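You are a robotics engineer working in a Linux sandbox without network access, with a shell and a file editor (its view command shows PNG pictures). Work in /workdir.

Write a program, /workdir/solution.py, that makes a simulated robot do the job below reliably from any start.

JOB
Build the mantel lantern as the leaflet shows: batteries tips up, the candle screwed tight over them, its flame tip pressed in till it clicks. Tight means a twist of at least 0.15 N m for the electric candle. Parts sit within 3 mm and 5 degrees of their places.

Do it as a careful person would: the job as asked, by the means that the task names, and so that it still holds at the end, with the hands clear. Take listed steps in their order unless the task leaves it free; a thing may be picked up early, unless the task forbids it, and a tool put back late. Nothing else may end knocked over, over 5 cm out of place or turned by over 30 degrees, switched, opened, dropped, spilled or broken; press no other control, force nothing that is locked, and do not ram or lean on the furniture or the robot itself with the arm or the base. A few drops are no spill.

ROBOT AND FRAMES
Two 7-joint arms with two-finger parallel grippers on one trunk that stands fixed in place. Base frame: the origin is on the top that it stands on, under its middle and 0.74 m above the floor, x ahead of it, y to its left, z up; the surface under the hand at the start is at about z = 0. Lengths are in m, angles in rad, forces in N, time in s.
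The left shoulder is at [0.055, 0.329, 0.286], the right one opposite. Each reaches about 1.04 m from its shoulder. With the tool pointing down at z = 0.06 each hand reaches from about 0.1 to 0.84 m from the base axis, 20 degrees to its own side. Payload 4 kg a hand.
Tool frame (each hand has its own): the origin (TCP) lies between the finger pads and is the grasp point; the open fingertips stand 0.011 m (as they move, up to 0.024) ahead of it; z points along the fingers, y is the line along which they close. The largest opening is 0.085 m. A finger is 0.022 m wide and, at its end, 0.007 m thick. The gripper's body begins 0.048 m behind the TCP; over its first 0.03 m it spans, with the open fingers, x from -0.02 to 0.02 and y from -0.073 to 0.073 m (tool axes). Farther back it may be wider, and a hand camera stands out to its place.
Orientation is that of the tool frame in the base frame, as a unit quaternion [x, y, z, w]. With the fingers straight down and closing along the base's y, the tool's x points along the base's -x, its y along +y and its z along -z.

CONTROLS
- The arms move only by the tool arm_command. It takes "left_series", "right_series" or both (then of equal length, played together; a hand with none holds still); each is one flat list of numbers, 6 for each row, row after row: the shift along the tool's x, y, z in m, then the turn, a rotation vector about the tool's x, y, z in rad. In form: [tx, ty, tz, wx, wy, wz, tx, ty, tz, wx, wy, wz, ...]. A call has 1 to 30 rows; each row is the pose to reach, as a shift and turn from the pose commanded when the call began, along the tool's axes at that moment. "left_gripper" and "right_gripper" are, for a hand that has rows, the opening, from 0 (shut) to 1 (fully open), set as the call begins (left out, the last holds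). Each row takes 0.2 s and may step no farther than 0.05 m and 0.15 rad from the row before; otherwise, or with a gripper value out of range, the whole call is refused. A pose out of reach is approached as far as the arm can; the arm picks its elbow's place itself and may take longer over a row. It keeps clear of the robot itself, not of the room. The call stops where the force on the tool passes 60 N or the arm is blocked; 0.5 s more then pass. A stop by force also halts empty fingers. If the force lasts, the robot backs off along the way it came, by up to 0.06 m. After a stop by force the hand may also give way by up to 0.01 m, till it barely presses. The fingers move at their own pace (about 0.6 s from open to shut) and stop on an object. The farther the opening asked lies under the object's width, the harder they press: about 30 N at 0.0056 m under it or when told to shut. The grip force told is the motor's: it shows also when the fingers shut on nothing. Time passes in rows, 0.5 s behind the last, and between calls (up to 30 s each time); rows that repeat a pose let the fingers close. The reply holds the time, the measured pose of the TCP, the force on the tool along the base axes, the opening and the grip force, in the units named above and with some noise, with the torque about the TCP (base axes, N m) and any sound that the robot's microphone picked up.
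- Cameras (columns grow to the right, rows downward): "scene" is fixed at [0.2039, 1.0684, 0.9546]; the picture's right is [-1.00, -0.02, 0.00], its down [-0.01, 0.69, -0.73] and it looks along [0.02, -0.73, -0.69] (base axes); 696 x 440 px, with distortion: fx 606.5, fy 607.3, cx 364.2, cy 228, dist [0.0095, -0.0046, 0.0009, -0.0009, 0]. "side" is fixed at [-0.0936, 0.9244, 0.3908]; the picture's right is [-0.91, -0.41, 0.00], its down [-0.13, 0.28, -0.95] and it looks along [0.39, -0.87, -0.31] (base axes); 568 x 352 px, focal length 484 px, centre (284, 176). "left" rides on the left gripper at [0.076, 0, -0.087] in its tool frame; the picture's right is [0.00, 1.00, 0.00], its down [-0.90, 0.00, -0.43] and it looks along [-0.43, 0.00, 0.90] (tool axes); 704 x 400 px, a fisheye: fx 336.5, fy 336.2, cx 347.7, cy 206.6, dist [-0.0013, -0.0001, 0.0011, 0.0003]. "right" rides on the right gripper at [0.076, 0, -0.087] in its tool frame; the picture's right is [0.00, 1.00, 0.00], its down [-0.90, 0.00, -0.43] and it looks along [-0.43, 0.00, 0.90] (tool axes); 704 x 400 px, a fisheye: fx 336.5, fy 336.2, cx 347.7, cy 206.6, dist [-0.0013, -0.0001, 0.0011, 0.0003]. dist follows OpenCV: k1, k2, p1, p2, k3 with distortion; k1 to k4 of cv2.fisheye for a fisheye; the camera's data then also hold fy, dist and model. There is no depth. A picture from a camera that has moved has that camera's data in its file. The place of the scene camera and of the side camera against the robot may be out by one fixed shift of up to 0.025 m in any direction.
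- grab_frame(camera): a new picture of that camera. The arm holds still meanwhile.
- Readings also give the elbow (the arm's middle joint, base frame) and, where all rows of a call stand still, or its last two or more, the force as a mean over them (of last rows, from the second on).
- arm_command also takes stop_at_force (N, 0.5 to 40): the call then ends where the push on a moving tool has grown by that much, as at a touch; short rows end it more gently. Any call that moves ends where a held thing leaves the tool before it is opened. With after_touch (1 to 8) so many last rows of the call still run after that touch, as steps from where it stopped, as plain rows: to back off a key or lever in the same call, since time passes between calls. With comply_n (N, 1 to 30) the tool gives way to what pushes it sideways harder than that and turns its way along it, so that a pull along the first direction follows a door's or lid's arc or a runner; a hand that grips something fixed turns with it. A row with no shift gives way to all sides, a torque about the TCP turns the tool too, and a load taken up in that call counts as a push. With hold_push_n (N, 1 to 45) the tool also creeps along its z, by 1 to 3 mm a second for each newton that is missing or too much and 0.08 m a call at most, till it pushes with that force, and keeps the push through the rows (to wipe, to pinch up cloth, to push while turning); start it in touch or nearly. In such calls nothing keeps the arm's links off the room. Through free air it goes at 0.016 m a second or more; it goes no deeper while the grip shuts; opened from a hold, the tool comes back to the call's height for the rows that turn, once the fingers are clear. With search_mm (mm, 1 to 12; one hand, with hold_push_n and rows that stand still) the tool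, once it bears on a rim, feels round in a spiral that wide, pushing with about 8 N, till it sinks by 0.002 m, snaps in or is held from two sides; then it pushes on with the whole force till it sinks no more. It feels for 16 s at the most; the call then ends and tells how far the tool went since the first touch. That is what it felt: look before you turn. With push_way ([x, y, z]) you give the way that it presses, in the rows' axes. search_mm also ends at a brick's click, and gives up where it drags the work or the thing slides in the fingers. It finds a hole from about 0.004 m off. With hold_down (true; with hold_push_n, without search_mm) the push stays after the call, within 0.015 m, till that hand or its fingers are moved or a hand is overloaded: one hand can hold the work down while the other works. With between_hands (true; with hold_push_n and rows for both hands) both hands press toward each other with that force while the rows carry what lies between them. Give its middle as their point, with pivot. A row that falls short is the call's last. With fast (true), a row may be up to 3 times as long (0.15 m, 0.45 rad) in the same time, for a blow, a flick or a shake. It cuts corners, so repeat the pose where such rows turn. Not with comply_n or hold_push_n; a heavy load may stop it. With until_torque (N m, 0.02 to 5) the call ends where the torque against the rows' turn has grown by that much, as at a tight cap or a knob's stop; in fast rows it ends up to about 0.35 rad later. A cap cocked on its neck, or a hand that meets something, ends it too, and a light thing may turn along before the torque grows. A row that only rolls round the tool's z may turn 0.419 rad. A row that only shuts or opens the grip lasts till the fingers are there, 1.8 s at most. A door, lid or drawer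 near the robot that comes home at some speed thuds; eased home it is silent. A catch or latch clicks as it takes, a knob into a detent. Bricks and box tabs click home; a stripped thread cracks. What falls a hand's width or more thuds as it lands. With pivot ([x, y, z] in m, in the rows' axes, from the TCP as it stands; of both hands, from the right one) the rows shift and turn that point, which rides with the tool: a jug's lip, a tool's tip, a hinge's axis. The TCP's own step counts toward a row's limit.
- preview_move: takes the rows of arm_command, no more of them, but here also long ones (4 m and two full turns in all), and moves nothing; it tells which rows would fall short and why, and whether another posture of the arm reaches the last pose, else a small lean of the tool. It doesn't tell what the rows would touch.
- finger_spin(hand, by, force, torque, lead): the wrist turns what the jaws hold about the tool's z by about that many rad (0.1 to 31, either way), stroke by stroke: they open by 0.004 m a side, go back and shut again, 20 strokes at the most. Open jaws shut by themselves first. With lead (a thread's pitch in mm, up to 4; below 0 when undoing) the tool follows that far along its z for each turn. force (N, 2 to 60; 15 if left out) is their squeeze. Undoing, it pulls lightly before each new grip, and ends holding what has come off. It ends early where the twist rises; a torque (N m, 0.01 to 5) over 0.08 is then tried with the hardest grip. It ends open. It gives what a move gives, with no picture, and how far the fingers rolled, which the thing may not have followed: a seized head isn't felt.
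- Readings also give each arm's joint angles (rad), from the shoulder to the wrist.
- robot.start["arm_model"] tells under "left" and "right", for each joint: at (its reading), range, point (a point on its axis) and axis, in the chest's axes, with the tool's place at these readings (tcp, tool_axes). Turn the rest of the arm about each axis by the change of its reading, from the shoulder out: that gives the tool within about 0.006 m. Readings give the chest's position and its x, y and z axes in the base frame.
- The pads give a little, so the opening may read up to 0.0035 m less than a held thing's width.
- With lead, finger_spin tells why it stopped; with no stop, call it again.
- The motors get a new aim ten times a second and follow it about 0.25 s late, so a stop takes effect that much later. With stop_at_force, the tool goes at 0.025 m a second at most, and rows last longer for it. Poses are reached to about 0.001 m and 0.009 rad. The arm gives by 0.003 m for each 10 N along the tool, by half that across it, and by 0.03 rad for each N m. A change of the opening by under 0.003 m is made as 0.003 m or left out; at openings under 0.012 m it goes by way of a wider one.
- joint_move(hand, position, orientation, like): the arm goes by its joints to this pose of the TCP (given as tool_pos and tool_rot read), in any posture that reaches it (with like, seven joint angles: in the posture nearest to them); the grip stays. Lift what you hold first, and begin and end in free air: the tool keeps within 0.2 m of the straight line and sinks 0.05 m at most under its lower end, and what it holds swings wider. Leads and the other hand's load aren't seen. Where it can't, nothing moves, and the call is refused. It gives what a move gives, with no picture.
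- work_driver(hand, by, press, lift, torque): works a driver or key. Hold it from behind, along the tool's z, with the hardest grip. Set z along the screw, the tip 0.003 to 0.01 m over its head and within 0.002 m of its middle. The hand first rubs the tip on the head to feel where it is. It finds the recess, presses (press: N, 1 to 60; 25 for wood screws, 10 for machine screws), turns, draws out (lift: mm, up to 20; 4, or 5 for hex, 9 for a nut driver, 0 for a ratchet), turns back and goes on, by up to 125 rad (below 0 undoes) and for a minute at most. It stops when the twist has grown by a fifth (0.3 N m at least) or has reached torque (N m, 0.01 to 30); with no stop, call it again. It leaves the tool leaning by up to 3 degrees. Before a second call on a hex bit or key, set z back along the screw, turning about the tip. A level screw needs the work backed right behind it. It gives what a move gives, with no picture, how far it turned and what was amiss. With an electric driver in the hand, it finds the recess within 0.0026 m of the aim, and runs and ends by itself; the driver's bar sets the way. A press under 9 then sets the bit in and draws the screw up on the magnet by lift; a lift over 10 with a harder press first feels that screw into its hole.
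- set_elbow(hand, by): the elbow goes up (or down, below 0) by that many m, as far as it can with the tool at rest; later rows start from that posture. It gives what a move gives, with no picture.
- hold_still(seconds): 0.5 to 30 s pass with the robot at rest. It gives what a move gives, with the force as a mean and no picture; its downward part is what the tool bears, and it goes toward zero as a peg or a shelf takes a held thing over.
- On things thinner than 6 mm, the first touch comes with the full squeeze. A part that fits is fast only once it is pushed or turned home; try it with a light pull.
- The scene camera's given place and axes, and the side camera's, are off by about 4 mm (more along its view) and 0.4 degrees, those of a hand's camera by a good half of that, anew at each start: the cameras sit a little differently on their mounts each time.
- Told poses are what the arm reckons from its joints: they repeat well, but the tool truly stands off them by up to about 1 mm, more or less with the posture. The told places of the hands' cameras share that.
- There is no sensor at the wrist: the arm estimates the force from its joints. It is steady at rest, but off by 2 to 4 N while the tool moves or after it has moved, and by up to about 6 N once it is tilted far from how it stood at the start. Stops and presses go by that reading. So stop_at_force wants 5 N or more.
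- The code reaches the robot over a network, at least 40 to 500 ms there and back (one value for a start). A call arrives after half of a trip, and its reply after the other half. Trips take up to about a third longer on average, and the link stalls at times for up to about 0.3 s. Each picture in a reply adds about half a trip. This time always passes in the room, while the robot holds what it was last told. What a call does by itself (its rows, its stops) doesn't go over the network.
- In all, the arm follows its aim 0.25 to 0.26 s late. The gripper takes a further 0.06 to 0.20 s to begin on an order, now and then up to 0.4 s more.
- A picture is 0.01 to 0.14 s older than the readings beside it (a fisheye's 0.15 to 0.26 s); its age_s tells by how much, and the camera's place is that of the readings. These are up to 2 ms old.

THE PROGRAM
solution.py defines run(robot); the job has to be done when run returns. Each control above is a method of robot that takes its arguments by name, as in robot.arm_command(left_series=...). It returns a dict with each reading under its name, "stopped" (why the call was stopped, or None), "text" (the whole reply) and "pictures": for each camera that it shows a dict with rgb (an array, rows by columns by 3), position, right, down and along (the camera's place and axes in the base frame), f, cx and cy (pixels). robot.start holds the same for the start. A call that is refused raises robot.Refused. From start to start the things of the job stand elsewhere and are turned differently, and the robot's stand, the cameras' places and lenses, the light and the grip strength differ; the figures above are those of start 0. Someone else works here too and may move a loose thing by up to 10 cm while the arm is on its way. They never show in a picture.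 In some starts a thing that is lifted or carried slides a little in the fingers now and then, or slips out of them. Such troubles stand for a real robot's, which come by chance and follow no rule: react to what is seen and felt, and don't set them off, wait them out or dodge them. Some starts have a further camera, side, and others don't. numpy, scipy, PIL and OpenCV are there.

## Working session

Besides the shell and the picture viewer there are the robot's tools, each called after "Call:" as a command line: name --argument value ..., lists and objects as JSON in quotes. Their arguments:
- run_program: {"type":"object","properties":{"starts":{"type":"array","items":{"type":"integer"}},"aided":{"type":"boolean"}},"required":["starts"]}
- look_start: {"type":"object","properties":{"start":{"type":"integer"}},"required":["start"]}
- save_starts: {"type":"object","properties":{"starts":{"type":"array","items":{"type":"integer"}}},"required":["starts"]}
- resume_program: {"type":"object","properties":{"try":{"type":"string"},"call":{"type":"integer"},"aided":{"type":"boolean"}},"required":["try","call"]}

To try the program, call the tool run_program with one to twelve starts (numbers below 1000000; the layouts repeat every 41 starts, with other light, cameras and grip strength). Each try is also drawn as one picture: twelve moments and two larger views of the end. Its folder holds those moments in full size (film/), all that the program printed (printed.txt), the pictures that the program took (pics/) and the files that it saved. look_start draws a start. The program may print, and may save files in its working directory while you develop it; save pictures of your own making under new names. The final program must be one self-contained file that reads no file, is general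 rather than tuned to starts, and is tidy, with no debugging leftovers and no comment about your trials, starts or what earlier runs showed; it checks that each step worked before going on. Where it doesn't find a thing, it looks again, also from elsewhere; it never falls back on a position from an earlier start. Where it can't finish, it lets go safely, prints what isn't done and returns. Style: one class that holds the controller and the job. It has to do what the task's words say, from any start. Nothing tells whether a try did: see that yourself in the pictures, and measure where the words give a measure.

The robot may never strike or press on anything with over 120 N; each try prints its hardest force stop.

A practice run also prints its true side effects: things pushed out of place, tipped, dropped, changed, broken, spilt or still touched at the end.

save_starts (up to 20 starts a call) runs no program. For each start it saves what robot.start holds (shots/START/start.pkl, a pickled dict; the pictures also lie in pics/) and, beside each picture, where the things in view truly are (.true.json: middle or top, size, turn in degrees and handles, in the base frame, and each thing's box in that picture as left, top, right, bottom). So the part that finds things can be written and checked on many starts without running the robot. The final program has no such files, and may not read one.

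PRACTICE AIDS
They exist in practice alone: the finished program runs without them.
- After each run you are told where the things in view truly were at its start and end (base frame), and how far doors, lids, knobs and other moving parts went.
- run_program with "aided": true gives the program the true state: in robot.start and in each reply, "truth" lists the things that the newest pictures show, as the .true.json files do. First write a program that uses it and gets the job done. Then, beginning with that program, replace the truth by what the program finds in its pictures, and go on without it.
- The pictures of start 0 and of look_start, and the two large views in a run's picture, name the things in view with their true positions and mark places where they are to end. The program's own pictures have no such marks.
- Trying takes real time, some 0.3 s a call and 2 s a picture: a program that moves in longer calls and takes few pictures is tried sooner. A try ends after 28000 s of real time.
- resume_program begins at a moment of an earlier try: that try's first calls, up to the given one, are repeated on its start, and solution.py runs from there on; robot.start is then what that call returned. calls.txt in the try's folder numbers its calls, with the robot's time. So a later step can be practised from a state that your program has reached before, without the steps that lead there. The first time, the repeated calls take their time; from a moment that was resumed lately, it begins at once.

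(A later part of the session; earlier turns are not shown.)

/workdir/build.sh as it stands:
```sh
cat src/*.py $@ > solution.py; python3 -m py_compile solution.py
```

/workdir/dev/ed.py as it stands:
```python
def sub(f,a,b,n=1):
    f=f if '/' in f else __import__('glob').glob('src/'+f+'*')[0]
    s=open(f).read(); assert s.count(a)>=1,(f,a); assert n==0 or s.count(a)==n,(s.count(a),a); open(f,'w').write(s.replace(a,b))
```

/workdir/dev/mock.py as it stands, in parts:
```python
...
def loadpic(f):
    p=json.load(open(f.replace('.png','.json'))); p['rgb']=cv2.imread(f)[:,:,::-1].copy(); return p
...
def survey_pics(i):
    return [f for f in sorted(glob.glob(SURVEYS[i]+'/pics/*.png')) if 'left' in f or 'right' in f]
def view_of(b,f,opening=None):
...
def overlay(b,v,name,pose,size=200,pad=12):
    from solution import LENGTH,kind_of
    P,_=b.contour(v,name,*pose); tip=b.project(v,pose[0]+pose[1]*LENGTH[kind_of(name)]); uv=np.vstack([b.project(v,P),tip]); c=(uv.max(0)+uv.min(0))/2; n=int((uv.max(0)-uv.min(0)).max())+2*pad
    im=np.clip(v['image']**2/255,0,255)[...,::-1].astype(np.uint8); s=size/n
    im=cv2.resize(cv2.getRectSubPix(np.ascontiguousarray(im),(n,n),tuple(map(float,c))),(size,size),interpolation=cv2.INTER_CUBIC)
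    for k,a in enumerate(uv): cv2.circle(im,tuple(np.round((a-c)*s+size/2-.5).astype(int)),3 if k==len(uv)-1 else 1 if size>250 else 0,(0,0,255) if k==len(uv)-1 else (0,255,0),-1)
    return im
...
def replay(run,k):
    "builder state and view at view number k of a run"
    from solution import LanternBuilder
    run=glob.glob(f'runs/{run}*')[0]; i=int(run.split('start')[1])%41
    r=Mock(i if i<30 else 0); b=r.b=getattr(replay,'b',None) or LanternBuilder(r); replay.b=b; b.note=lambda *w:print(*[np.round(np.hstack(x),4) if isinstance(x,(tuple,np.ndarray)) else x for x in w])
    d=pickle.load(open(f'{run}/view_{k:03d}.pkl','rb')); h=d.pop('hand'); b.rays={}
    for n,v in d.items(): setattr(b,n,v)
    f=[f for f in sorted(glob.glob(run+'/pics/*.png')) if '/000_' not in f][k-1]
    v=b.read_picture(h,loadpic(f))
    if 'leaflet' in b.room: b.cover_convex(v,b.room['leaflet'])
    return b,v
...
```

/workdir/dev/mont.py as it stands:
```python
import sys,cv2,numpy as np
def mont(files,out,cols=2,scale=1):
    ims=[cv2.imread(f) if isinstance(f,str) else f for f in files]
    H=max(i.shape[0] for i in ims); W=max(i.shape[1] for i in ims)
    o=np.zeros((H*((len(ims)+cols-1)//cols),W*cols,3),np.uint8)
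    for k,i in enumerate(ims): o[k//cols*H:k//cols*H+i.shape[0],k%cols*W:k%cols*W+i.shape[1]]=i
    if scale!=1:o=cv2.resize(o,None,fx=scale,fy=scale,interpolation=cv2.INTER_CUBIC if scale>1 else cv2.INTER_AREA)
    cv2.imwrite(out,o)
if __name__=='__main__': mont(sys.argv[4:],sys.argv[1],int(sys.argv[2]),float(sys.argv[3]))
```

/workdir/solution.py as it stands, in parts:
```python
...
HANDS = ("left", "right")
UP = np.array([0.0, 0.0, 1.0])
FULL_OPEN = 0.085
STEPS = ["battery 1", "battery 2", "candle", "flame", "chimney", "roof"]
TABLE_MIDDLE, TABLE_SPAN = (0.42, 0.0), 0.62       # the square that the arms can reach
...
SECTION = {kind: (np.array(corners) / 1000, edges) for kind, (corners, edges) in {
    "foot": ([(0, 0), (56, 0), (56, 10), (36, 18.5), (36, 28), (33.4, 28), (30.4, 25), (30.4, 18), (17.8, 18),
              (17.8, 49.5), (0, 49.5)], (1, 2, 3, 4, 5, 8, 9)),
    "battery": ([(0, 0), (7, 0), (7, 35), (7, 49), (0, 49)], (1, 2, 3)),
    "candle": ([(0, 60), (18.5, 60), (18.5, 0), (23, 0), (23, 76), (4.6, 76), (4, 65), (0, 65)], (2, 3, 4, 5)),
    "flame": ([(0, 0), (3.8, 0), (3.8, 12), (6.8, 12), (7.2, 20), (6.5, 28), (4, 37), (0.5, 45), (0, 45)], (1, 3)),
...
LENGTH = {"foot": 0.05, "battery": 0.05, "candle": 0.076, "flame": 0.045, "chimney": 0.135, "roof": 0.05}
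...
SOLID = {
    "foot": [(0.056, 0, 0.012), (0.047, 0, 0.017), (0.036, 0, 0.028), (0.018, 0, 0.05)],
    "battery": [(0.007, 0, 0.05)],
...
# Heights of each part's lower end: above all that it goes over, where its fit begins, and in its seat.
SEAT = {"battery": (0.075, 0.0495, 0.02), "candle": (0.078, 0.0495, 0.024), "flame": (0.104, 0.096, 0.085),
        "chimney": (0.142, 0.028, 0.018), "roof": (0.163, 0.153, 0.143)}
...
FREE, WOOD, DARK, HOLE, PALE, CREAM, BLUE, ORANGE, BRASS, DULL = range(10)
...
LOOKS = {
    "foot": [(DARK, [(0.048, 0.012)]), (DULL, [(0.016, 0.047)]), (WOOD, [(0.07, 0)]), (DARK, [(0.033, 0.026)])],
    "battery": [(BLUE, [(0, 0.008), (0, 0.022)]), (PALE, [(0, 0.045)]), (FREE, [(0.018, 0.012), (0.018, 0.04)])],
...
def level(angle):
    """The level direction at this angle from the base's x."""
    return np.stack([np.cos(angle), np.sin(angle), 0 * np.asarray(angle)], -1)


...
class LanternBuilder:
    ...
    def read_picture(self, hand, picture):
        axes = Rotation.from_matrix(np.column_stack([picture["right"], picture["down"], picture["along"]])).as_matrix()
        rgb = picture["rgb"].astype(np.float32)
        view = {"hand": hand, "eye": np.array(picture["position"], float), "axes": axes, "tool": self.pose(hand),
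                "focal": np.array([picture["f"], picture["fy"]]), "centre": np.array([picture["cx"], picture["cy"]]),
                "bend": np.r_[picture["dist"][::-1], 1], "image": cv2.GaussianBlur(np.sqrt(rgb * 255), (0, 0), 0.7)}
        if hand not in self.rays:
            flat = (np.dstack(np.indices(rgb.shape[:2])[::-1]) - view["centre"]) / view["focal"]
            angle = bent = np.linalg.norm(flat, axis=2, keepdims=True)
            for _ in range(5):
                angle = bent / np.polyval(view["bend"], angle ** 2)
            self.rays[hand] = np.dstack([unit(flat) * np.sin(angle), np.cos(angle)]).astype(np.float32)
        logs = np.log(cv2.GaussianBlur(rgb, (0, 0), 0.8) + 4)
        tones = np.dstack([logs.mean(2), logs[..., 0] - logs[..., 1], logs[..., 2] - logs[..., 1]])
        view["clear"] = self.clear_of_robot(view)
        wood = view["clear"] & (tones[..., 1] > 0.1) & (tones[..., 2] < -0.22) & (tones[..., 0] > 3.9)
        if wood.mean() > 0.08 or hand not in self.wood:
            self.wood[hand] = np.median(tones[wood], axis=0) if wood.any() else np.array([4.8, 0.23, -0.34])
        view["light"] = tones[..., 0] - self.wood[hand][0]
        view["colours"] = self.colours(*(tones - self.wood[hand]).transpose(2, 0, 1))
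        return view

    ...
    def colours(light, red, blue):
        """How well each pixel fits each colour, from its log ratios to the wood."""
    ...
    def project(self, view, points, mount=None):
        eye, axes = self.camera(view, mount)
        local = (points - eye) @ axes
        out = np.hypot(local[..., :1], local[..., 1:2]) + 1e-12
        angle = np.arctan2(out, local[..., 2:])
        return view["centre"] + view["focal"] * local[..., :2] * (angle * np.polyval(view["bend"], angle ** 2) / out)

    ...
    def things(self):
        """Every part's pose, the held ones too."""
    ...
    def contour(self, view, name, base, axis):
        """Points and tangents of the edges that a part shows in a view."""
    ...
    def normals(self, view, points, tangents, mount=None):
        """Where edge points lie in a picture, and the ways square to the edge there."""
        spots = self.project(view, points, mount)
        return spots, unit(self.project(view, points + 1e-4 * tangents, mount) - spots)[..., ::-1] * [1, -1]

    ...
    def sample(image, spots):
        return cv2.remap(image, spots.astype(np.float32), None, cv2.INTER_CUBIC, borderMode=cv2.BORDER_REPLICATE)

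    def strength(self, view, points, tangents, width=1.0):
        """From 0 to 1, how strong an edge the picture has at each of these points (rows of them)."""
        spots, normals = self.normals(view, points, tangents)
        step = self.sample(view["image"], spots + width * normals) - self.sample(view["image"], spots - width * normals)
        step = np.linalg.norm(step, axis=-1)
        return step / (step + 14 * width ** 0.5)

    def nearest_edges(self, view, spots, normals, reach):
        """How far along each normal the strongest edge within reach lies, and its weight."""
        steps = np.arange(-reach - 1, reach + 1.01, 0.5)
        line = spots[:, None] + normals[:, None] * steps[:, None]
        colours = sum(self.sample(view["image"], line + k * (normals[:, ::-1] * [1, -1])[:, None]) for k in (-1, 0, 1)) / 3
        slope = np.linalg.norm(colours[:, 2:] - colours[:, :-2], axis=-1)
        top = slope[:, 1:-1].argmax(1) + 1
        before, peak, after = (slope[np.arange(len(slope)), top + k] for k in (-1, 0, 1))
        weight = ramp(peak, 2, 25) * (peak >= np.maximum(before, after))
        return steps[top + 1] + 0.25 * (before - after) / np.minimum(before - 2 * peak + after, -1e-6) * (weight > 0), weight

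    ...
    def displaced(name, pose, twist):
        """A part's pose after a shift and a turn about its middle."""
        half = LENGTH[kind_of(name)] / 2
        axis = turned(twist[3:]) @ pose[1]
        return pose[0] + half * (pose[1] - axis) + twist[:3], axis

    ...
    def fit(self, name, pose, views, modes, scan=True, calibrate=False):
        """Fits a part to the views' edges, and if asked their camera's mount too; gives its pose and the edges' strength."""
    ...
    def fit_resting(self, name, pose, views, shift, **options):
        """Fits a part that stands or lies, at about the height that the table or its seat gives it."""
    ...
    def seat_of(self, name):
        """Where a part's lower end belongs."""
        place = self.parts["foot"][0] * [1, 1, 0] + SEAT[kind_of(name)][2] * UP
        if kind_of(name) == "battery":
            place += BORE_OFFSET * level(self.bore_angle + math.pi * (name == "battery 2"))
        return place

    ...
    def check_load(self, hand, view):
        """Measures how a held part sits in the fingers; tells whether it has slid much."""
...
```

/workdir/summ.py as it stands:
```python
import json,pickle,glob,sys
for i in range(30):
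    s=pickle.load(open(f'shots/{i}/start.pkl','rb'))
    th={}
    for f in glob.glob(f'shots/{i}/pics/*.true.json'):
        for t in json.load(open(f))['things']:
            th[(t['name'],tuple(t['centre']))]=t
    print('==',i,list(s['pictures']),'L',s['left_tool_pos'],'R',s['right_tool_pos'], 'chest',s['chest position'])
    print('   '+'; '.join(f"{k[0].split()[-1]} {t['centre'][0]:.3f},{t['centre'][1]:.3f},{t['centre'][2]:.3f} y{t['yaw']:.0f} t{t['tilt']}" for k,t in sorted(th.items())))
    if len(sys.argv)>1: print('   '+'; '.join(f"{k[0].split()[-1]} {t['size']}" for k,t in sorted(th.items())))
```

View /workdir/v/a.png

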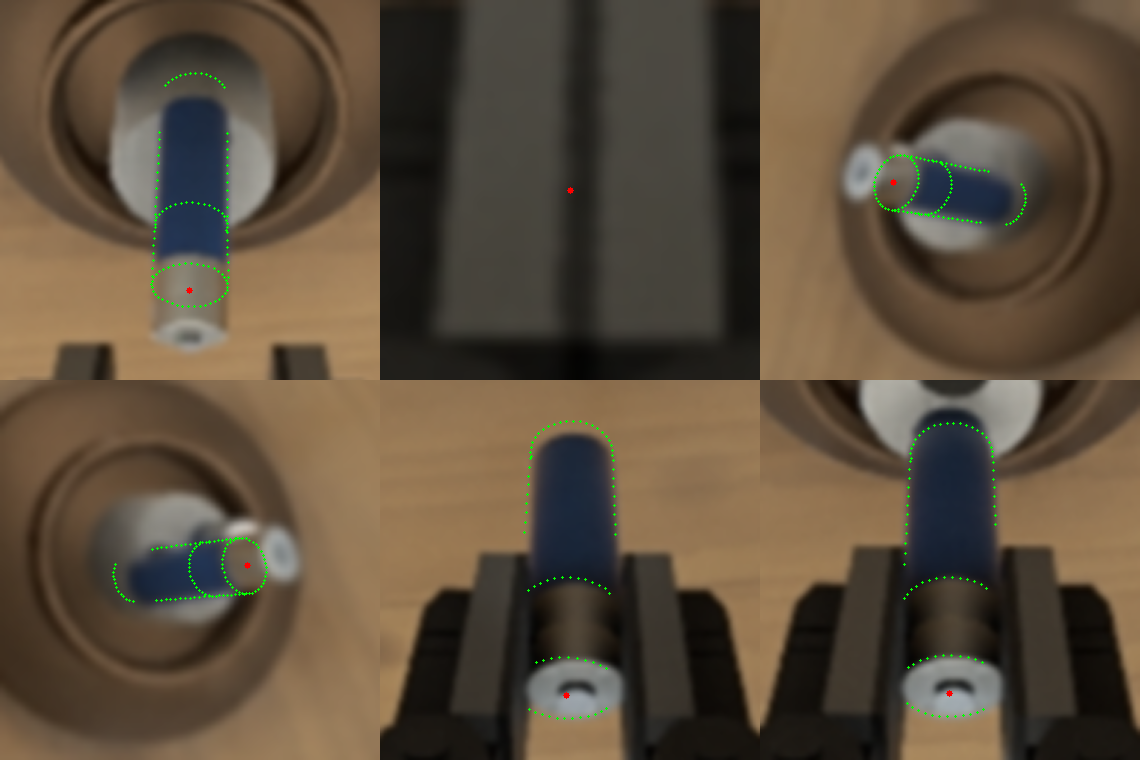

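```bash
cd /workdir && cat > dev/u2.py <<'E'
from mock import *
from solution import *
def test(run,k,name,pose=None):
    b,v=replay(run,k); b.note=lambda *w:0; pose=pose or b.parts[name]; out=[]
    pose=b.fit_resting(name,pose,[v],.003)[0]
    raw=v['image']**2/255
    import glob
    f=[f for f in sorted(glob.glob(glob.glob(f'runs/{run}*')[0]+'/pics/*.png')) if '/000_' not in f][k-1]; rgb=loadpic(f)['rgb'].astype(np.float32)
    for g in (.5,1,2.2):
        v['image']=cv2.GaussianBlur((rgb/128)**g*128/max(g,.7),(0,0),.7)
        q,s=b.fit(name,pose,[v],np.diag([.02,.02,.02,0,0,.1])[[0,1,2,5][:3+(abs(pose[1][2])<.7)]],scan=False)
        q,s=b.fit(name,q,[v],np.diag([.02,.02,.02,0,0,.1])[[0,1,2,5][:3+(abs(pose[1][2])<.7)]],scan=False)
        out.append(np.round((q[0]-pose[0]*[0,0,1])*1000,1))
    print(run,k,v['hand'],name,*out)
for k in (7,8,9,10,11,12,13,14,15,16,19,24,25): test('017',k,'foot')
for k,n in((17,'battery 1'),(18,'battery 1'),(22,'battery 2'),(23,'battery 2'),(27,'candle'),(38,'flame'),(39,'flame'),(24,'roof'),(25,'roof'),(29,'roof')): test('017',k,n)
E
python3 dev/u2.py; python3 summ.py | grep -o "foot [-0-9.,]*" | tr '\n' ' '
```

```text
017 7 left foot [446.1 -10.9  -0.2] [446.1 -11.   -0.6] [446.  -11.   -0.3]
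017 8 left foot [446.8 -11.4  -0.4] [446.8 -11.4  -0.2] [446.8 -11.3   0.4]
017 9 left foot [448.3 -10.5  -0.3] [448.4 -10.6  -0.1] [448.6 -10.6   0.5]
017 10 left foot [449.6 -12.2  -0.4] [449.6 -12.2  -0.3] [449.5 -11.7  -0.8]
017 11 left foot [450.2 -11.9  -2.5] [450.2 -12.   -2.1] [450.2 -12.   -1.5]
017 12 right foot [447.2 -12.1  -3.4] [447.1 -12.1  -3.7] [446.7 -12.3  -4.4]
017 13 right foot [446.1 -13.1  -3.8] [446.1 -13.1  -3.4] [446.2 -13.   -2.8]
017 14 right foot [447.3 -11.   -3.1] [447.2 -11.   -2.9] [447.1 -10.8  -3. ]
017 15 right foot [449.2 -12.5  -3.5] [449.2 -12.5  -3.3] [449.2 -12.2  -3.4]
017 16 right foot [448.4 -13.1  -4.5] [448.5 -13.1  -4.5] [448.7 -12.9  -4.7]
017 19 right foot [447.2 -13.3  -0.5] [447.2 -13.   -0.4] [447.  -12.3  -1.9]
017 24 right foot [447.3 -12.8  -0.2] [447.3 -12.8  -0. ] [447.4 -12.7   0.3]
017 25 right foot [447.4 -12.5  -0. ] [447.3 -12.6   0.3] [447.3 -12.9   0.7]
017 17 right battery 1 [553.7 -29.2  -6.6] [553.8 -29.   -7.1] [554.7 -27.5 -10.7]
017 18 right battery 1 [553.5 -28.9  -5.4] [553.5 -28.8  -5.7] [553.8 -28.3  -6.6]
017 22 right battery 2 [762.5 -60.3  -7. ] [762.3 -60.4  -6.7] [762.2 -60.5  -6.5]
017 23 right battery 2 [761.7 -61.2  -5.3] [761.6 -61.3  -5.2] [761.5 -61.4  -5.1]
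017 27 left candle [564.3 238.3  -1.4] [564.2 238.   -1.5] [563.9 236.8  -1.9]
017 38 left flame [629. -20.  -1.] [629.  -20.1  -0.8] [628.9 -18.9  -2.8]
017 39 left flame [628.8 -21.3   0.8] [628.8 -21.3   0.8] [628.8 -20.5  -0.3]
017 24 right roof [283.   25.5  -2.4] [283.1  25.4  -2.2] [283.4  25.1  -1.6]
017 25 right roof [283.1  25.4  -1.6] [283.2  25.3  -1.5] [283.5  24.9  -0.8]
017 29 left roof [283.5  25.3  -0.9] [283.7  25.3  -0.6] [284.2  25.5   0. ]
foot 0.232,0.047,0.025 foot 0.429,0.123,0.025 foot 0.331,-0.157,0.025 foot 0.441,0.017,0.025 foot 0.448,-0.013,0.025 foot 0.467,-0.119,0.025 foot 0.260,-0.038,0.025 foot 0.282,-0.135,0.025 foot 0.487,-0.077,0.025 foot 0.460,-0.084,0.025 foot 0.263,-0.065,0.025 foot 0.467,-0.022,0.025 foot 0.291,-0.062,0.025 foot 0.219,-0.135,0.025 foot 0.459,0.038,0.025 foot 0.501,-0.148,0.025 foot 0.485,-0.031,0.025 foot 0.478,0.019,0.025 foot 0.410,-0.031,0.025 foot 0.311,-0.135,0.025 foot 0.308,-0.161,0.025 foot 0.565,-0.038,0.025 foot 0.240,-0.094,0.025 foot 0.425,-0.066,0.025 foot 0.484,-0.096,0.025 foot 0.599,0.059,0.025 foot 0.399,-0.022,0.025 foot 0.637,-0.168,0.025 foot 0.218,-0.345,0.025 foot 0.473,0.101,0.025 
```

```bash
cd /workdir && python3 summ.py 1 | sed -n 1,3p; cat > dev/u3.py <<'E'
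from mock import *
from mont import mont
from solution import *
import solution
from scipy.optimize import minimize
S=[]
for run,k,n in(('017',17,'battery 1'),('017',18,'battery 1'),('017',22,'battery 2'),('017',23,'battery 2'),('016',18,'battery 1')):
    b,v=replay(run,k); b.note=lambda *w:0
    if run=='016': b.mount['right']=S[0][4]
    p=b.fit_resting(n,b.parts[n],[v],.003)[0]; S.append((v,n,p,dict(b.parts),b.mount['right'].copy()))
ims=[]
for v,n,p,parts,m in S:
    b.parts=parts; b.mount['right']=m
    ims.append(overlay(b,v,n,p,500,8))
    P,T=b.contour(v,n,*p); uv,N=b.normals(v,P,T); miss,w=b.nearest_edges(v,uv,N,2)
    c=b.project(v,p[0]+.025*UP); h=P[:,2]
    out=np.sign(((uv-b.project(v,p[0]*[1,1,0]+np.c_[0*h,0*h,h]))*N).sum(1))
    vert=abs(T[:,2])>.9
    print(n,'side',np.average((miss*out)[vert],weights=w[vert]).round(2),*[(z,np.round(miss*out,1)[(~vert)&(abs(h-z)<.001)][::2]) for z in(0,.035,.049)],sep='\n  ')
mont(ims[1:4],'v/a.png',3,1)
E
python3 dev/u3.py
```

```text
== 0 ['scene', 'right', 'left', 'side'] L [0.3628, 0.2829, 0.3427] R [0.3759, 0.0071, 0.2496] chest [-0.0, -0.0, 0.2857]
   battery 0.185,0.339,0.025 y109 t0; battery 0.339,0.154,0.025 y-171 t0; candle 0.297,0.491,0.023 y13 t90; tip 0.334,0.399,0.007 y98 t91; chimney 0.187,-0.176,0.068 y-12 t0; foot 0.232,0.047,0.025 y-64 t0; roof 0.287,-0.173,0.025 y106 t0; leaflet 0.486,0.001,0.133 y-88 t0; block 0.240,0.235,0.009 y-90 t0
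   battery [0.014, 0.014, 0.05]; battery [0.014, 0.014, 0.05]; candle [0.046, 0.046, 0.076]; tip [0.014, 0.014, 0.045]; chimney [0.059, 0.059, 0.135]; foot [0.112, 0.112, 0.05]; roof [0.072, 0.072, 0.05]; leaflet [0.42, 0.193, 0.265]; block [0.15, 0.05, 0.018]
battery 1
  side
  -0.59
  (0, array([ 0.1, -0.5, -0.5, -0.7, -0.8, -0.8, -0.7, -0.8, -0.5, -0.7, -0.1]))
  (0.035, array([ 0.1, -0.3,  1.3, -0.4, -0.1,  0.2,  0.1, -0.3,  2. ,  0.3, -0.3]))
  (0.049, array([-0.7, -1. , -1.2, -1.1, -0.9, -0.8, -0.9, -0.8, -0.7, -0.5,  0.2,  0.1,  0.1,  0.1, -0.1, -0.4, -0.5, -0.9, -0.2, -0.7]))
battery 1
  side
  -0.81
  (0, array([-0.3, -0.7, -0.9, -1.5, -1.6, -1.2, -1.2, -1.3, -0.7, -0.9, -0.2]))
  (0.035, array([-0.5, -0.4,  1.2, -0.5, -0.4,  0.1,  0.1, -0. ,  2. ,  0.6, -0.1]))
  (0.049, array([-0.8, -0.7, -0.5, -1.1, -1.1, -1.4, -1.2, -1.4, -1.3, -1. , -0.5,  0.2,  0.4,  0. , -0.1, -0. , -0.2, -0.2, -0.3, -0.4]))
battery 2
  side
  -0.91
  (0, array([-1.7, -1.7, -1.8, -1.9, -2. , -2.2, -2.2, -2. , -1.9, -1.5, -0.9,  0.1]))
  (0.035, array([-0.6, -0.6,  0.7, -1. , -0.7, -0.8, -0.3, -0.4, -0.5,  1.4, -0.1, -0. ]))
  (0.049, array([-0.3, -0.5, -0.3, -0.1, -0.7, -1. , -1.1, -1.1, -0.9, -0.4, -0. ,  0.3,  0.1,  0.1,  0.1, -0. , -0.2,  0.2, -0.4, -0.2]))
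battery 2
  side
  -0.94
  (0, array([-1.8, -2.1, -2. , -2. , -2. , -2. , -2. , -2. , -2.1, -1.8, -1. ]))
  (0.035, array([-0.5, -0.7,  0.9, -1. , -0.7, -0.6, -0.4, -0.6, -0.3,  1.4,  0.1]))
  (0.049, array([-0.8, -0.7, -0.4, -0.7, -0.8, -1.1, -1.4, -1.3, -0.9, -0.4, -0. ,  0.2,  0.2, -0. , -0. , -0. ,  0.1,  0. , -0.5, -0.3]))
battery 1
  side
  -0.79
  (0, array([-0.4, -0.7, -0.7, -1.1, -1.4, -1.3, -1.2, -1.1, -0.7, -0.5, -0. ]))
  (0.035, array([-0.3, -0.4,  1.5, -0.2, -0. ,  0.2,  0.1, -0. ,  2. ,  0.6, -0.5]))
  (0.049, array([-0.8, -1.2, -1.5, -1.4, -1.2, -1.5, -1.5, -0.8, -1. , -0.6, -0.2,  0.2,  0.4,  0.4, -0.1, -0.3, -0.2, -0.1, -0.8, -0.8]))
```

View /workdir/v/a.png

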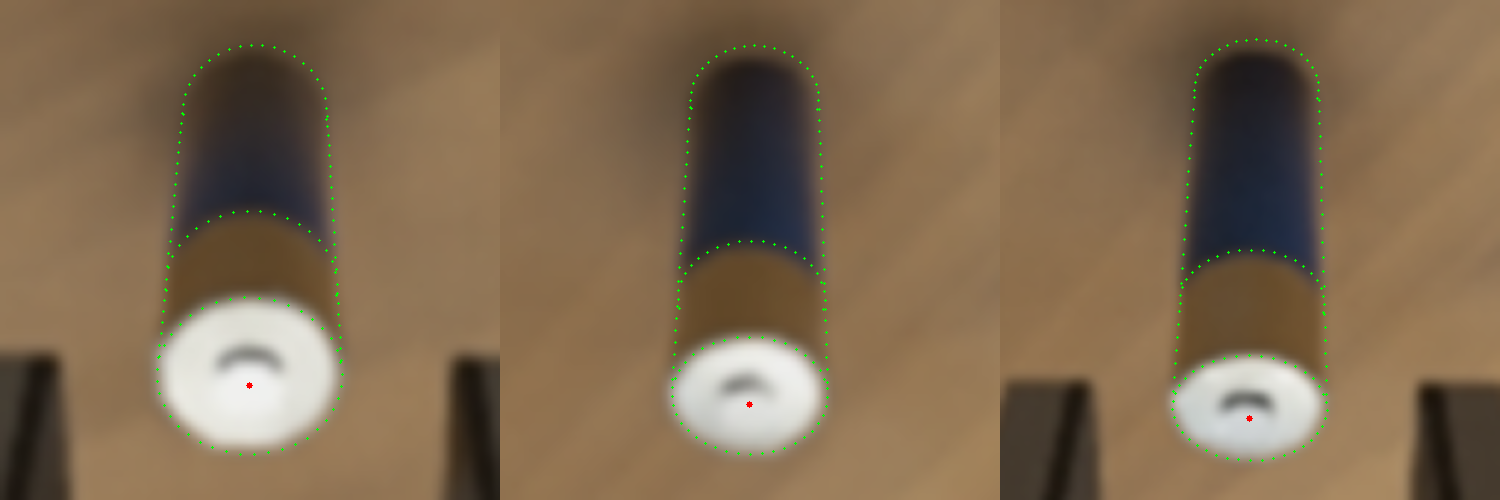

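```bash
cd /workdir && python3 summ.py 1 | grep -o "\(battery\|candle\|tip\|chimney\|foot\|roof\|block\|leaflet\) \[[^]]*\]" | sort | uniq -c; cat > dev/refine.py <<'E'
from mock import *
from solution import *
import solution,copy
def grab(run,k,name,mounts=None,pose=None):
    b,v=replay(run,k); b.note=lambda *w:0
    if mounts: b.mount=mounts
    v.pop('colours')
    return dict(v=v,name=name,pose=pose or b.things()[name],ctx={n:copy.deepcopy(getattr(b,n)) for n in('mount','parts','held','seated')},state=dict(b.state),tag=f'{run}/{k}')
def refine(kind,groups,params,zs=.0007,rounds=6,free=False,verbose=True):
    """groups: lists of grabs sharing one pose. params: list of [(corner,coord),..] moved together"""
    b=replay.b; C=SECTION[kind][0]
    def use(g):
        for n,x in g['ctx'].items(): setattr(b,n,x)
        b.state=g['state']
    poses=[]
    for G in groups:
        use(G[0]); n=G[0]['name']
        poses.append(b.fit(n,G[0]['pose'],[g['v'] for g in G],np.diag([.002,.002,.002,.03,.03,.03]))[0] if free else b.fit_resting(n,G[0]['pose'],[g['v'] for g in G],.003)[0])
    nv=sum(map(len,groups)); N=len(params)+6*len(groups)+3*nv
    amt=np.zeros(N); C0=C.copy()
    for it in range(rounds):
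        rows=[];mis=[];W=[];iv=0
        for gi,G in enumerate(groups):
            lying=abs(poses[gi][1][2])<.7
            sc=np.array([.005,.005,.005,.05,.05,.05]) if free else np.array([.005,.005,.0001,0,0,.1*lying])
            o=len(params)+6*gi
            for g in G:
                use(g); v=g['v']; ov=len(params)+6*len(groups)+3*iv; iv+=1
                base,axis=b.displaced(g['name'],poses[gi],amt[o:o+6]*sc); base=base+amt[ov:ov+3]*zs
                keep=b.unhidden; masks=[]
                b.unhidden=lambda *a:(masks.append(keep(*a)) or masks[-1]); P,T=b.contour(v,g['name'],base,axis)
                if len(P)<8: del b.unhidden; continue
                uv,Nn=b.normals(v,P,T); row=np.zeros((len(P),N))
                b.unhidden=lambda *a:masks[0] if len(a[-1])==len(masks[0]) else np.zeros(len(a[-1]),bool)
                for j,p in enumerate(params):
                    for e in(1e-5,-1e-5):
                        for c in p: C[c]+=e
                        Q=b.contour(v,g['name'],base,axis)[0]
                        for c in p: C[c]-=e
                        if len(Q)==len(P): row[:,j]=((b.project(v,Q)-uv)*Nn).sum(1)/e*.001; break
                del b.unhidden
                gain=np.stack([((b.project(v,P+1e-4*w)-uv)*Nn).sum(1) for w in np.eye(3)],1)*1e4
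                row[:,o:o+6]=np.hstack([gain,np.cross(P-base-axis*LENGTH[kind]/2,gain)])*sc; row[:,ov:ov+3]=gain*zs
                m,w=b.nearest_edges(v,uv,Nn,2.5 if it<2 else 1.5); rows.append(row);mis.append(m);W.append(w)
        R=np.vstack(rows);m=np.concatenate(mis);w=np.concatenate(W);ch=np.zeros(N)
        for _ in range(6):
            A=R.T*(2*w/(1+((m-R@ch)/(1 if it<2 else .5))**2)); H=A@R+np.eye(N); ch=np.linalg.solve(H,A@m-amt)
        amt+=ch; C[:]=C0
        for j,p in enumerate(params):
            for c in p: C[c]+=amt[j]*.001
    sd=np.sqrt(np.diag(np.linalg.inv(H)))
    print(kind,'median miss',np.median(abs(m[w>.3])).round(3))
    for j,p in enumerate(params): print('  ',p,(C0[p[0]]*1000).round(2),'->',(C[p[0]]*1000).round(2),'+-',sd[j].round(2))
    if verbose: print('view dz',(amt[len(params)+6*len(groups)+2::3]*zs*1000).round(1))
E
cat > dev/u4.py <<'E'
from refine import *
M=replay('017',17)[0].mount
SECTION['battery']=(np.array([(0,0),(6.2,0),(6.7,1.),(6.7,35),(6.7,48.5),(6.6,48.5),(0,48.5)])/1000,(2,3,5))
G=[[grab('017',k,'battery 1',M,(np.array([.5525,-.031,0]),UP)) for k in(17,18,1,2,3,4,5,6)],[grab('017',k,'battery 2',M,(np.array([.759,-.063,0]),UP)) for k in(22,23,1,2,3,4,5,6)],
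   [grab('016',k,'battery 1',M,(np.array([.5525,-.031,0]),UP)) for k in(17,18)]]
refine('battery',G,[[(2,0),(3,0),(4,0)],[(2,1)],[(3,1)],[(4,1),(5,1),(6,1)],[(5,0)]])
G=[[grab('017',k,'foot',M) for k in (7,8,9,10,11,12,13,14,15,16,19,24,25)]]
print(SECTION['foot'])
refine('foot',G,[[(1,0),(2,0)],[(2,1)],[(3,0),(4,0)],[(3,1)],[(4,1),(5,1)],[(5,0)],[(8,0),(9,0)],[(9,1),(10,1)],[(7,1),(8,1)]])
E
python3 dev/u4.py
```

```text
     60 battery [0.014, 0.014, 0.05]
     29 block [0.15, 0.05, 0.018]
     30 candle [0.046, 0.046, 0.076]
     30 chimney [0.059, 0.059, 0.135]
     30 foot [0.112, 0.112, 0.05]
     30 leaflet [0.42, 0.193, 0.265]
     30 roof [0.072, 0.072, 0.05]
     30 tip [0.014, 0.014, 0.045]
battery median miss 0.254
   [(2, 0), (3, 0), (4, 0)] 6.7 -> 6.57 +- 0.03
   [(2, 1)] 1.0 -> 1.02 +- 0.41
   [(3, 1)] 35.0 -> 34.0 +- 0.35
   [(4, 1), (5, 1), (6, 1)] 48.5 -> 48.13 +- 0.32
   [(5, 0)] 6.6 -> 6.77 +- 0.03
view dz [-0.1  0.  -0.5  0.  -0.  -0.3  0.   0.2 -0.5 -0.5 -0.2  0.   0.3  0.2  0.   0.2  0.2  0.2]
(array([[0.    , 0.    ],
       [0.056 , 0.    ],
       [0.056 , 0.01  ],
       [0.036 , 0.0185],
       [0.036 , 0.028 ],
       [0.0334, 0.028 ],
       [0.0304, 0.025 ],
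       [0.0304, 0.018 ],
       [0.0178, 0.018 ],
       [0.0178, 0.0495],
       [0.    , 0.0495]]), (1, 2, 3, 4, 5, 8, 9))
foot median miss 0.179
   [(1, 0), (2, 0)] 56.0 -> 56.14 +- 0.09
   [(2, 1)] 10.0 -> 9.5 +- 0.35
   [(3, 0), (4, 0)] 36.0 -> 35.88 +- 0.06
   [(3, 1)] 18.5 -> 18.47 +- 0.41
   [(4, 1), (5, 1)] 28.0 -> 28.23 +- 0.31
   [(5, 0)] 33.4 -> 33.28 +- 0.05
   [(8, 0), (9, 0)] 17.8 -> 18.19 +- 0.04
   [(9, 1), (10, 1)] 49.5 -> 46.6 +- 0.3
   [(7, 1), (8, 1)] 18.0 -> 18.92 +- 0.38
view dz [ 0.2  0.5  0.5  0.2 -0.8 -0.   0.4  0.4  0.2 -0.7 -0.4 -0.4  0.1]
```

```bash
cd /workdir && cat > dev/u4.py <<'E'
from refine import *
from mont import mont
M=replay('017',17)[0].mount
SECTION['battery']=(np.array([(0,0),(6.2,0),(6.7,1.),(6.7,35),(6.7,48.5),(6.6,48.5),(0,48.5)])/1000,(2,3,5))
G=[[grab('017',k,'battery 1',M,(np.array([.5525,-.031,0]),UP)) for k in(17,18,1,2,3,4,5,6)],[grab('017',k,'battery 2',M,(np.array([.759,-.063,0]),UP)) for k in(22,23,1,2,3,4,5,6)]]
F=[[grab('017',k,'foot',M) for k in (7,8,9,10,11,12,13,14,15,16,19,24,25)]]
SECTION['foot'][0][9:,1]=.0465
import glob
for gam in (.5,1,2.2):
    for g in sum(G+F,[]):
        run,k=g['tag'].split('/'); f=[f for f in sorted(glob.glob(glob.glob(f'runs/{run}*')[0]+'/pics/*.png')) if '/000_' not in f][int(k)-1]; rgb=loadpic(f)['rgb'].astype(np.float32)
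        g['v']['image']=cv2.GaussianBlur((rgb/128)**gam*128/max(gam,.7),(0,0),.7)
    print('gamma',gam)
    refine('battery',G,[[(2,0),(3,0),(4,0)],[(2,1)],[(3,1)],[(4,1),(5,1),(6,1)],[(5,0)]],verbose=False)
    refine('foot',F,[[(1,0),(2,0)],[(2,1)],[(3,0),(4,0)],[(3,1)],[(4,1),(5,1)],[(5,0)],[(8,0),(9,0)],[(9,1),(10,1)],[(7,1),(8,1)]],verbose=False)
ims=[]
for k in (9,14,24):
    b,v=replay('017',k); b.mount=M; b.seated={}; p=b.fit_resting('foot',b.parts['foot'],[v],.002)[0]; ims.append(overlay(b,v,'foot',p,520,-25))
mont(ims,'v/a.png',3,1)
E
python3 dev/u4.py
```

```text
gamma 0.5
battery median miss 0.256
   [(2, 0), (3, 0), (4, 0)] 6.7 -> 6.51 +- 0.04
   [(2, 1)] 1.0 -> 0.98 +- 0.41
   [(3, 1)] 35.0 -> 33.91 +- 0.36
   [(4, 1), (5, 1), (6, 1)] 48.5 -> 48.09 +- 0.33
   [(5, 0)] 6.6 -> 6.8 +- 0.04
foot median miss 0.176
   [(1, 0), (2, 0)] 56.0 -> 56.17 +- 0.09
   [(2, 1)] 10.0 -> 9.1 +- 0.35
   [(3, 0), (4, 0)] 36.0 -> 35.89 +- 0.06
   [(3, 1)] 18.5 -> 18.16 +- 0.4
   [(4, 1), (5, 1)] 28.0 -> 27.85 +- 0.31
   [(5, 0)] 33.4 -> 33.3 +- 0.05
   [(8, 0), (9, 0)] 17.8 -> 18.2 +- 0.04
   [(9, 1), (10, 1)] 46.5 -> 46.17 +- 0.3
   [(7, 1), (8, 1)] 18.0 -> 18.58 +- 0.38
gamma 1
battery median miss 0.22
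   [(2, 0), (3, 0), (4, 0)] 6.51 -> 6.64 +- 0.04
   [(2, 1)] 0.98 -> 0.62 +- 0.41
   [(3, 1)] 33.91 -> 33.93 +- 0.36
   [(4, 1), (5, 1), (6, 1)] 48.09 -> 47.82 +- 0.33
   [(5, 0)] 6.8 -> 6.72 +- 0.03
foot median miss 0.197
   [(1, 0), (2, 0)] 56.17 -> 56.2 +- 0.09
   [(2, 1)] 9.1 -> 9.15 +- 0.35
   [(3, 0), (4, 0)] 35.89 -> 35.85 +- 0.06
   [(3, 1)] 18.16 -> 17.54 +- 0.41
   [(4, 1), (5, 1)] 27.85 -> 27.89 +- 0.31
   [(5, 0)] 33.3 -> 33.35 +- 0.06
   [(8, 0), (9, 0)] 18.2 -> 18.07 +- 0.04
   [(9, 1), (10, 1)] 46.17 -> 46.01 +- 0.31
   [(7, 1), (8, 1)] 18.58 -> 18.32 +- 0.39
gamma 2.2
battery median miss 0.178
   [(2, 0), (3, 0), (4, 0)] 6.64 -> 6.89 +- 0.04
   [(2, 1)] 0.62 -> 0.1 +- 0.41
   [(3, 1)] 33.93 -> 34.13 +- 0.38
   [(4, 1), (5, 1), (6, 1)] 47.82 -> 47.4 +- 0.34
   [(5, 0)] 6.72 -> 6.56 +- 0.03
foot median miss 0.201
   [(1, 0), (2, 0)] 56.2 -> 56.25 +- 0.1
   [(2, 1)] 9.15 -> 9.57 +- 0.39
   [(3, 0), (4, 0)] 35.85 -> 33.41 +- 0.06
   [(3, 1)] 17.54 -> 16.36 +- 0.59
   [(4, 1), (5, 1)] 27.89 -> 28.26 +- 0.35
   [(5, 0)] 33.35 -> 33.43 +- 0.06
   [(8, 0), (9, 0)] 18.07 -> 17.15 +- 0.04
   [(9, 1), (10, 1)] 46.01 -> 48.03 +- 0.32
   [(7, 1), (8, 1)] 18.32 -> 15.97 +- 0.5
```

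View /workdir/v/a.png

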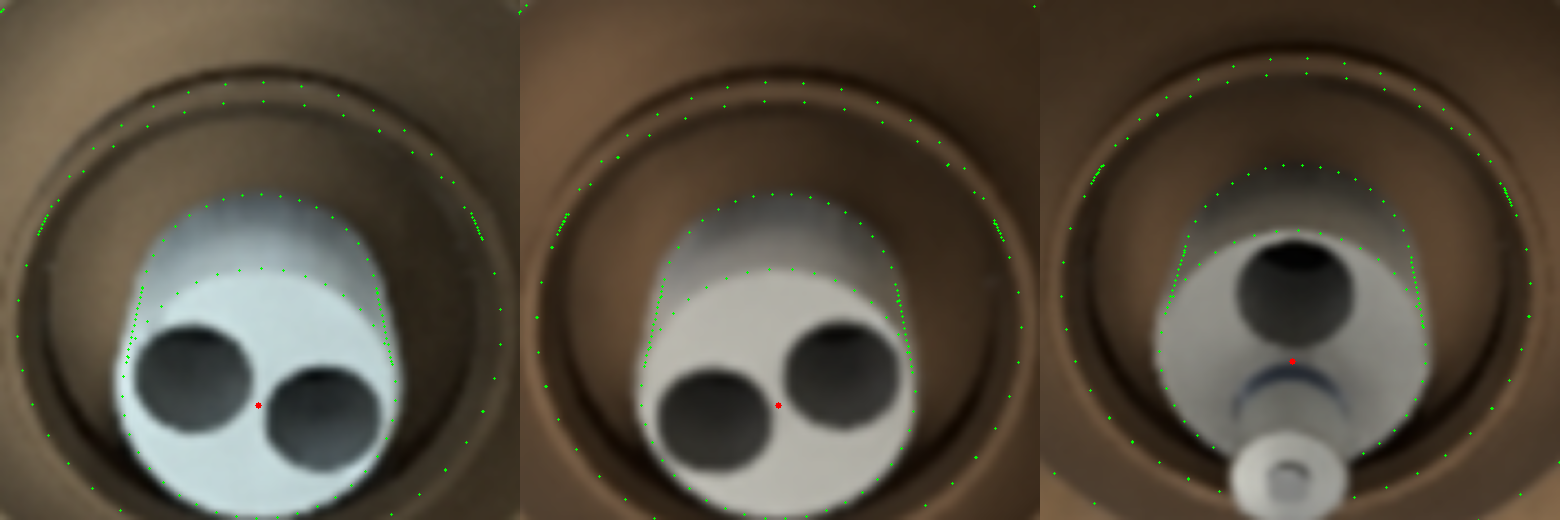

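```bash
cd /workdir && python3 - <<'E'
import sys; sys.path.insert(0,'dev')
from ed import sub
sub('00','''    "foot": ([(0, 0), (56, 0), (56, 10), (36, 18.5), (36, 28), (33.4, 28), (30.4, 25), (30.4, 18), (17.8, 18),
              (17.8, 49.5), (0, 49.5)], (1, 2, 3, 4, 5, 8, 9)),
    "battery": ([(0, 0), (7, 0), (7, 35), (7, 49), (0, 49)], (1, 2, 3)),''','''    "foot": ([(0, 0), (56.1, 0), (56.1, 9.2), (35.9, 18), (35.9, 28), (33.3, 28), (30.4, 25), (30.4, 18), (18, 18),
              (18, 46), (0, 46)], (1, 2, 3, 4, 5, 8, 9)),
    "battery": ([(0, 0.5), (6.7, 0.5), (6.7, 34), (6.7, 48), (0, 48)], (1, 2, 3)),''')
sub('00','"battery": (0.075, 0.0495, 0.02), "candle": (0.078, 0.0495, 0.024)','"battery": (0.075, 0.046, 0.02), "candle": (0.078, 0.046, 0.024)')
sub('00','(0.018, 0, 0.05)]','(0.018, 0, 0.046)]')
sub('00','(DULL, [(0.016, 0.047)])','(DULL, [(0.016, 0.044)])')
sub('20','cv2.GaussianBlur(np.sqrt(rgb * 255), (0, 0), 0.7)','cv2.GaussianBlur(rgb, (0, 0), 0.7)')
sub('30','''        step = self.sample(view["image"], spots + width * normals) - self.sample(view["image"], spots - width * normals)
        step = np.linalg.norm(step, axis=-1)
''','''        ahead, behind = (np.sqrt(255 * np.abs(self.sample(view["image"], spots + k * normals))) for k in (width, -width))
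        step = np.linalg.norm(ahead - behind, axis=-1)
''')
sub('30','''        slope = np.linalg.norm(colours[:, 2:] - colours[:, :-2], axis=-1)
''','''        colours *= 8 / np.sqrt(np.abs(colours).mean((1, 2), keepdims=True) + 4)
        slope = np.linalg.norm(colours[:, 2:] - colours[:, :-2], axis=-1)
''')
sub('dev/mock.py',"v['image']**2/255","v['image']",0)
E
./build.sh; cat > dev/u1.py <<'E'
from mock import *
from mont import mont
from solution import *
from scipy.optimize import minimize
V=[replay('017',k)[1] for k in range(7,17)]; b=replay.b; b.mount={h:np.zeros(6) for h in HANDS}; b.calibrated=set()
for h,W in (('left',V[:5]),('right',V[5:])):
    p=b.fit_resting('foot',b.parts['foot'],W,.005,calibrate=True)[0]; print(h,b.mount[h],p)
M=b.mount
# bores
for v in V[1:4]+V[6:9]:
    p=b.fit_resting('foot',b.parts['foot'],[v],.002)[0]; out=[]
    for sg in(1,-1):
        x=np.r_[sg*.0087*level(np.radians(81))[:2],.0074]; S=level(np.arange(36)*np.pi/18)
        for it in range(5):
            P=p[0]+.046*UP+np.r_[x[:2],0]+x[2]*S; uv,N=b.normals(v,P,np.cross(UP,S)); m,w=b.nearest_edges(v,uv,N,1.5)
            J=np.stack([((b.project(v,P+1e-4*d)-uv)*N).sum(1)*1e4 for d in(np.eye(3)[0],np.eye(3)[1],S)],1); x+=np.linalg.lstsq(J*w[:,None],m*w,rcond=None)[0]
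        out.append(x*1000)
    d=out[0]-out[1]; print('mid',(out[0]+out[1])/2,'half',np.hypot(*d[:2])/2,np.degrees(np.arctan2(d[1],d[0])))
V=[]
for k in (26,31,32):
    b,v=replay('017',k); V.append(v)
b.held={'left':None,'right':None}; b.mount=M
foot=b.parts['foot']; print(foot, b.bore_angle, b.seat_of('battery 2'))
b.parts.pop('candle',None)
p=(b.seat_of('battery 2')+[0,-.004,.026],UP); b.parts['battery 2']=p
f,s=b.fit('foot',foot,V,np.diag([.002,.002,.002,0,0,0])[:3],scan=False); print('foot',f,s)
q,s=b.fit('battery 2',p,V,np.diag([.002,.002,.003,.01,.01,0])[:5]); print(q,s)
for k,n in((17,'battery 1'),(18,'battery 1'),(22,'battery 2'),(23,'battery 2')):
    b,v=replay('017',k); b.mount=M; print(b.fit_resting(n,b.parts[n],[v],.003), b.fit(n,b.parts[n],[v],np.diag([.02,.02,.02,0,0,0])[:3])[0][0])
for k in (19,24):
    b,v=replay('017',k); b.mount=M; b.check_load('right',v)
E
python3 dev/u1.py
```

```text
left [ 0.0001 -0.0001  0.0002 -0.003   0.0051  0.0024] (array([ 0.4481, -0.0119,  0.    ]), array([0., 0., 1.]))
right [ 0.0018 -0.0012 -0.0032 -0.0075 -0.0026 -0.0017] (array([ 0.4477, -0.0128, -0.0001]), array([0., 0., 1.]))
mid [ 0.1104 -1.0579  7.3571] half 8.623731070183593 81.36736964797007
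mid [-1.0696 -0.1598  7.3516] half 8.628196786913703 81.46689375603083
mid [-0.2019  0.9641  7.3269] half 8.590815974281051 81.47751100879388
mid [-0.5036 -0.8339  7.2903] half 8.565058325249717 81.21414702961025
mid [-0.8358  0.4627  7.2753] half 8.62258611037918 81.029416578904
mid [0.5188 0.7623 7.2857] half 8.58802037296611 81.07052918492198
(array([ 0.4473, -0.0128, -0.0004]), array([0., 0., 1.])) 1.422443340375379 [ 0.4461 -0.0213  0.02  ]
foot (array([ 0.4477, -0.0127, -0.0007]), array([0., 0., 1.])) 0.665742
(array([ 0.4458, -0.0251,  0.0476]), array([0.0222, 0.019 , 0.9996])) 0.6143541
((array([ 0.5523, -0.0315, -0.    ]), array([0., 0., 1.])), np.float32(0.72063607)) [ 0.5524 -0.0314 -0.0004]
((array([ 0.5521, -0.0314, -0.    ]), array([0., 0., 1.])), np.float32(0.74656194)) [ 0.5522 -0.0312 -0.0004]
((array([ 0.7583, -0.0633, -0.    ]), array([0., 0., 1.])), np.float32(0.76007414)) [ 0.7591 -0.0627 -0.0013]
((array([ 0.758 , -0.0639, -0.    ]), array([0., 0., 1.])), np.float32(0.76452446)) [ 0.7587 -0.0634 -0.001 ]
load battery 1 [-0.0006  0.0003 -0.0001] [0.0083 0.0004 0.    ] 0.69934237 0.69938475
load battery 2 [-0.0016  0.0003 -0.0001] [ 0.0143  0.0015 -0.0037] 0.7525932 0.75109345
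```

```bash
cd /workdir && cat > dev/u5.py <<'E'
from mock import *
from mont import mont
from solution import *
ims=[]
M={'left':np.array([ 0.0001,-0.0001,0.0002,-0.003,0.0051,0.0024]),'right':np.array([0.0018,-0.0012,-0.0032,-0.0075,-0.0026,-0.0017])}
for k in (8,9,10,13,17,18,22,4,2):
    b,v=replay('017',k); b.mount=M; b.seated={}; b.parts={'foot':(np.array([.448,-.0125,0]),UP)}; p=b.fit_resting('foot',b.parts['foot'],[v],.002)[0]
    d=v['eye']-p[0]-.046*UP; print(k,d,np.degrees(np.arctan2(np.hypot(*d[:2]),d[2])))
    if k in(9,13,17,18,4,2): ims.append(overlay(b,v,'foot',p,500,-45 if k in(9,13) else 0))
mont(ims,'v/a.png',3,1)
E
python3 dev/u5.py
```

```text
8 [-0.0134  0.0755  0.171 ] 24.14338169838895
9 [0.0743 0.013  0.1704] 23.888160802772042
10 [ 0.0135 -0.0743  0.1705] 23.890521395367333
13 [0.0372 0.0669 0.1708] 24.141645197351362
17 [ 0.0673 -0.0819  0.1601] 33.522193520441654
18 [ 0.0674 -0.0854  0.1269] 40.60404927731351
22 [ 0.2174 -0.118   0.1341] 61.536737845392885
4 [-0.1085 -0.1402  0.4098] 23.394220901174652
2 [0.0207 0.1845 0.4121] 24.2495591764326
```

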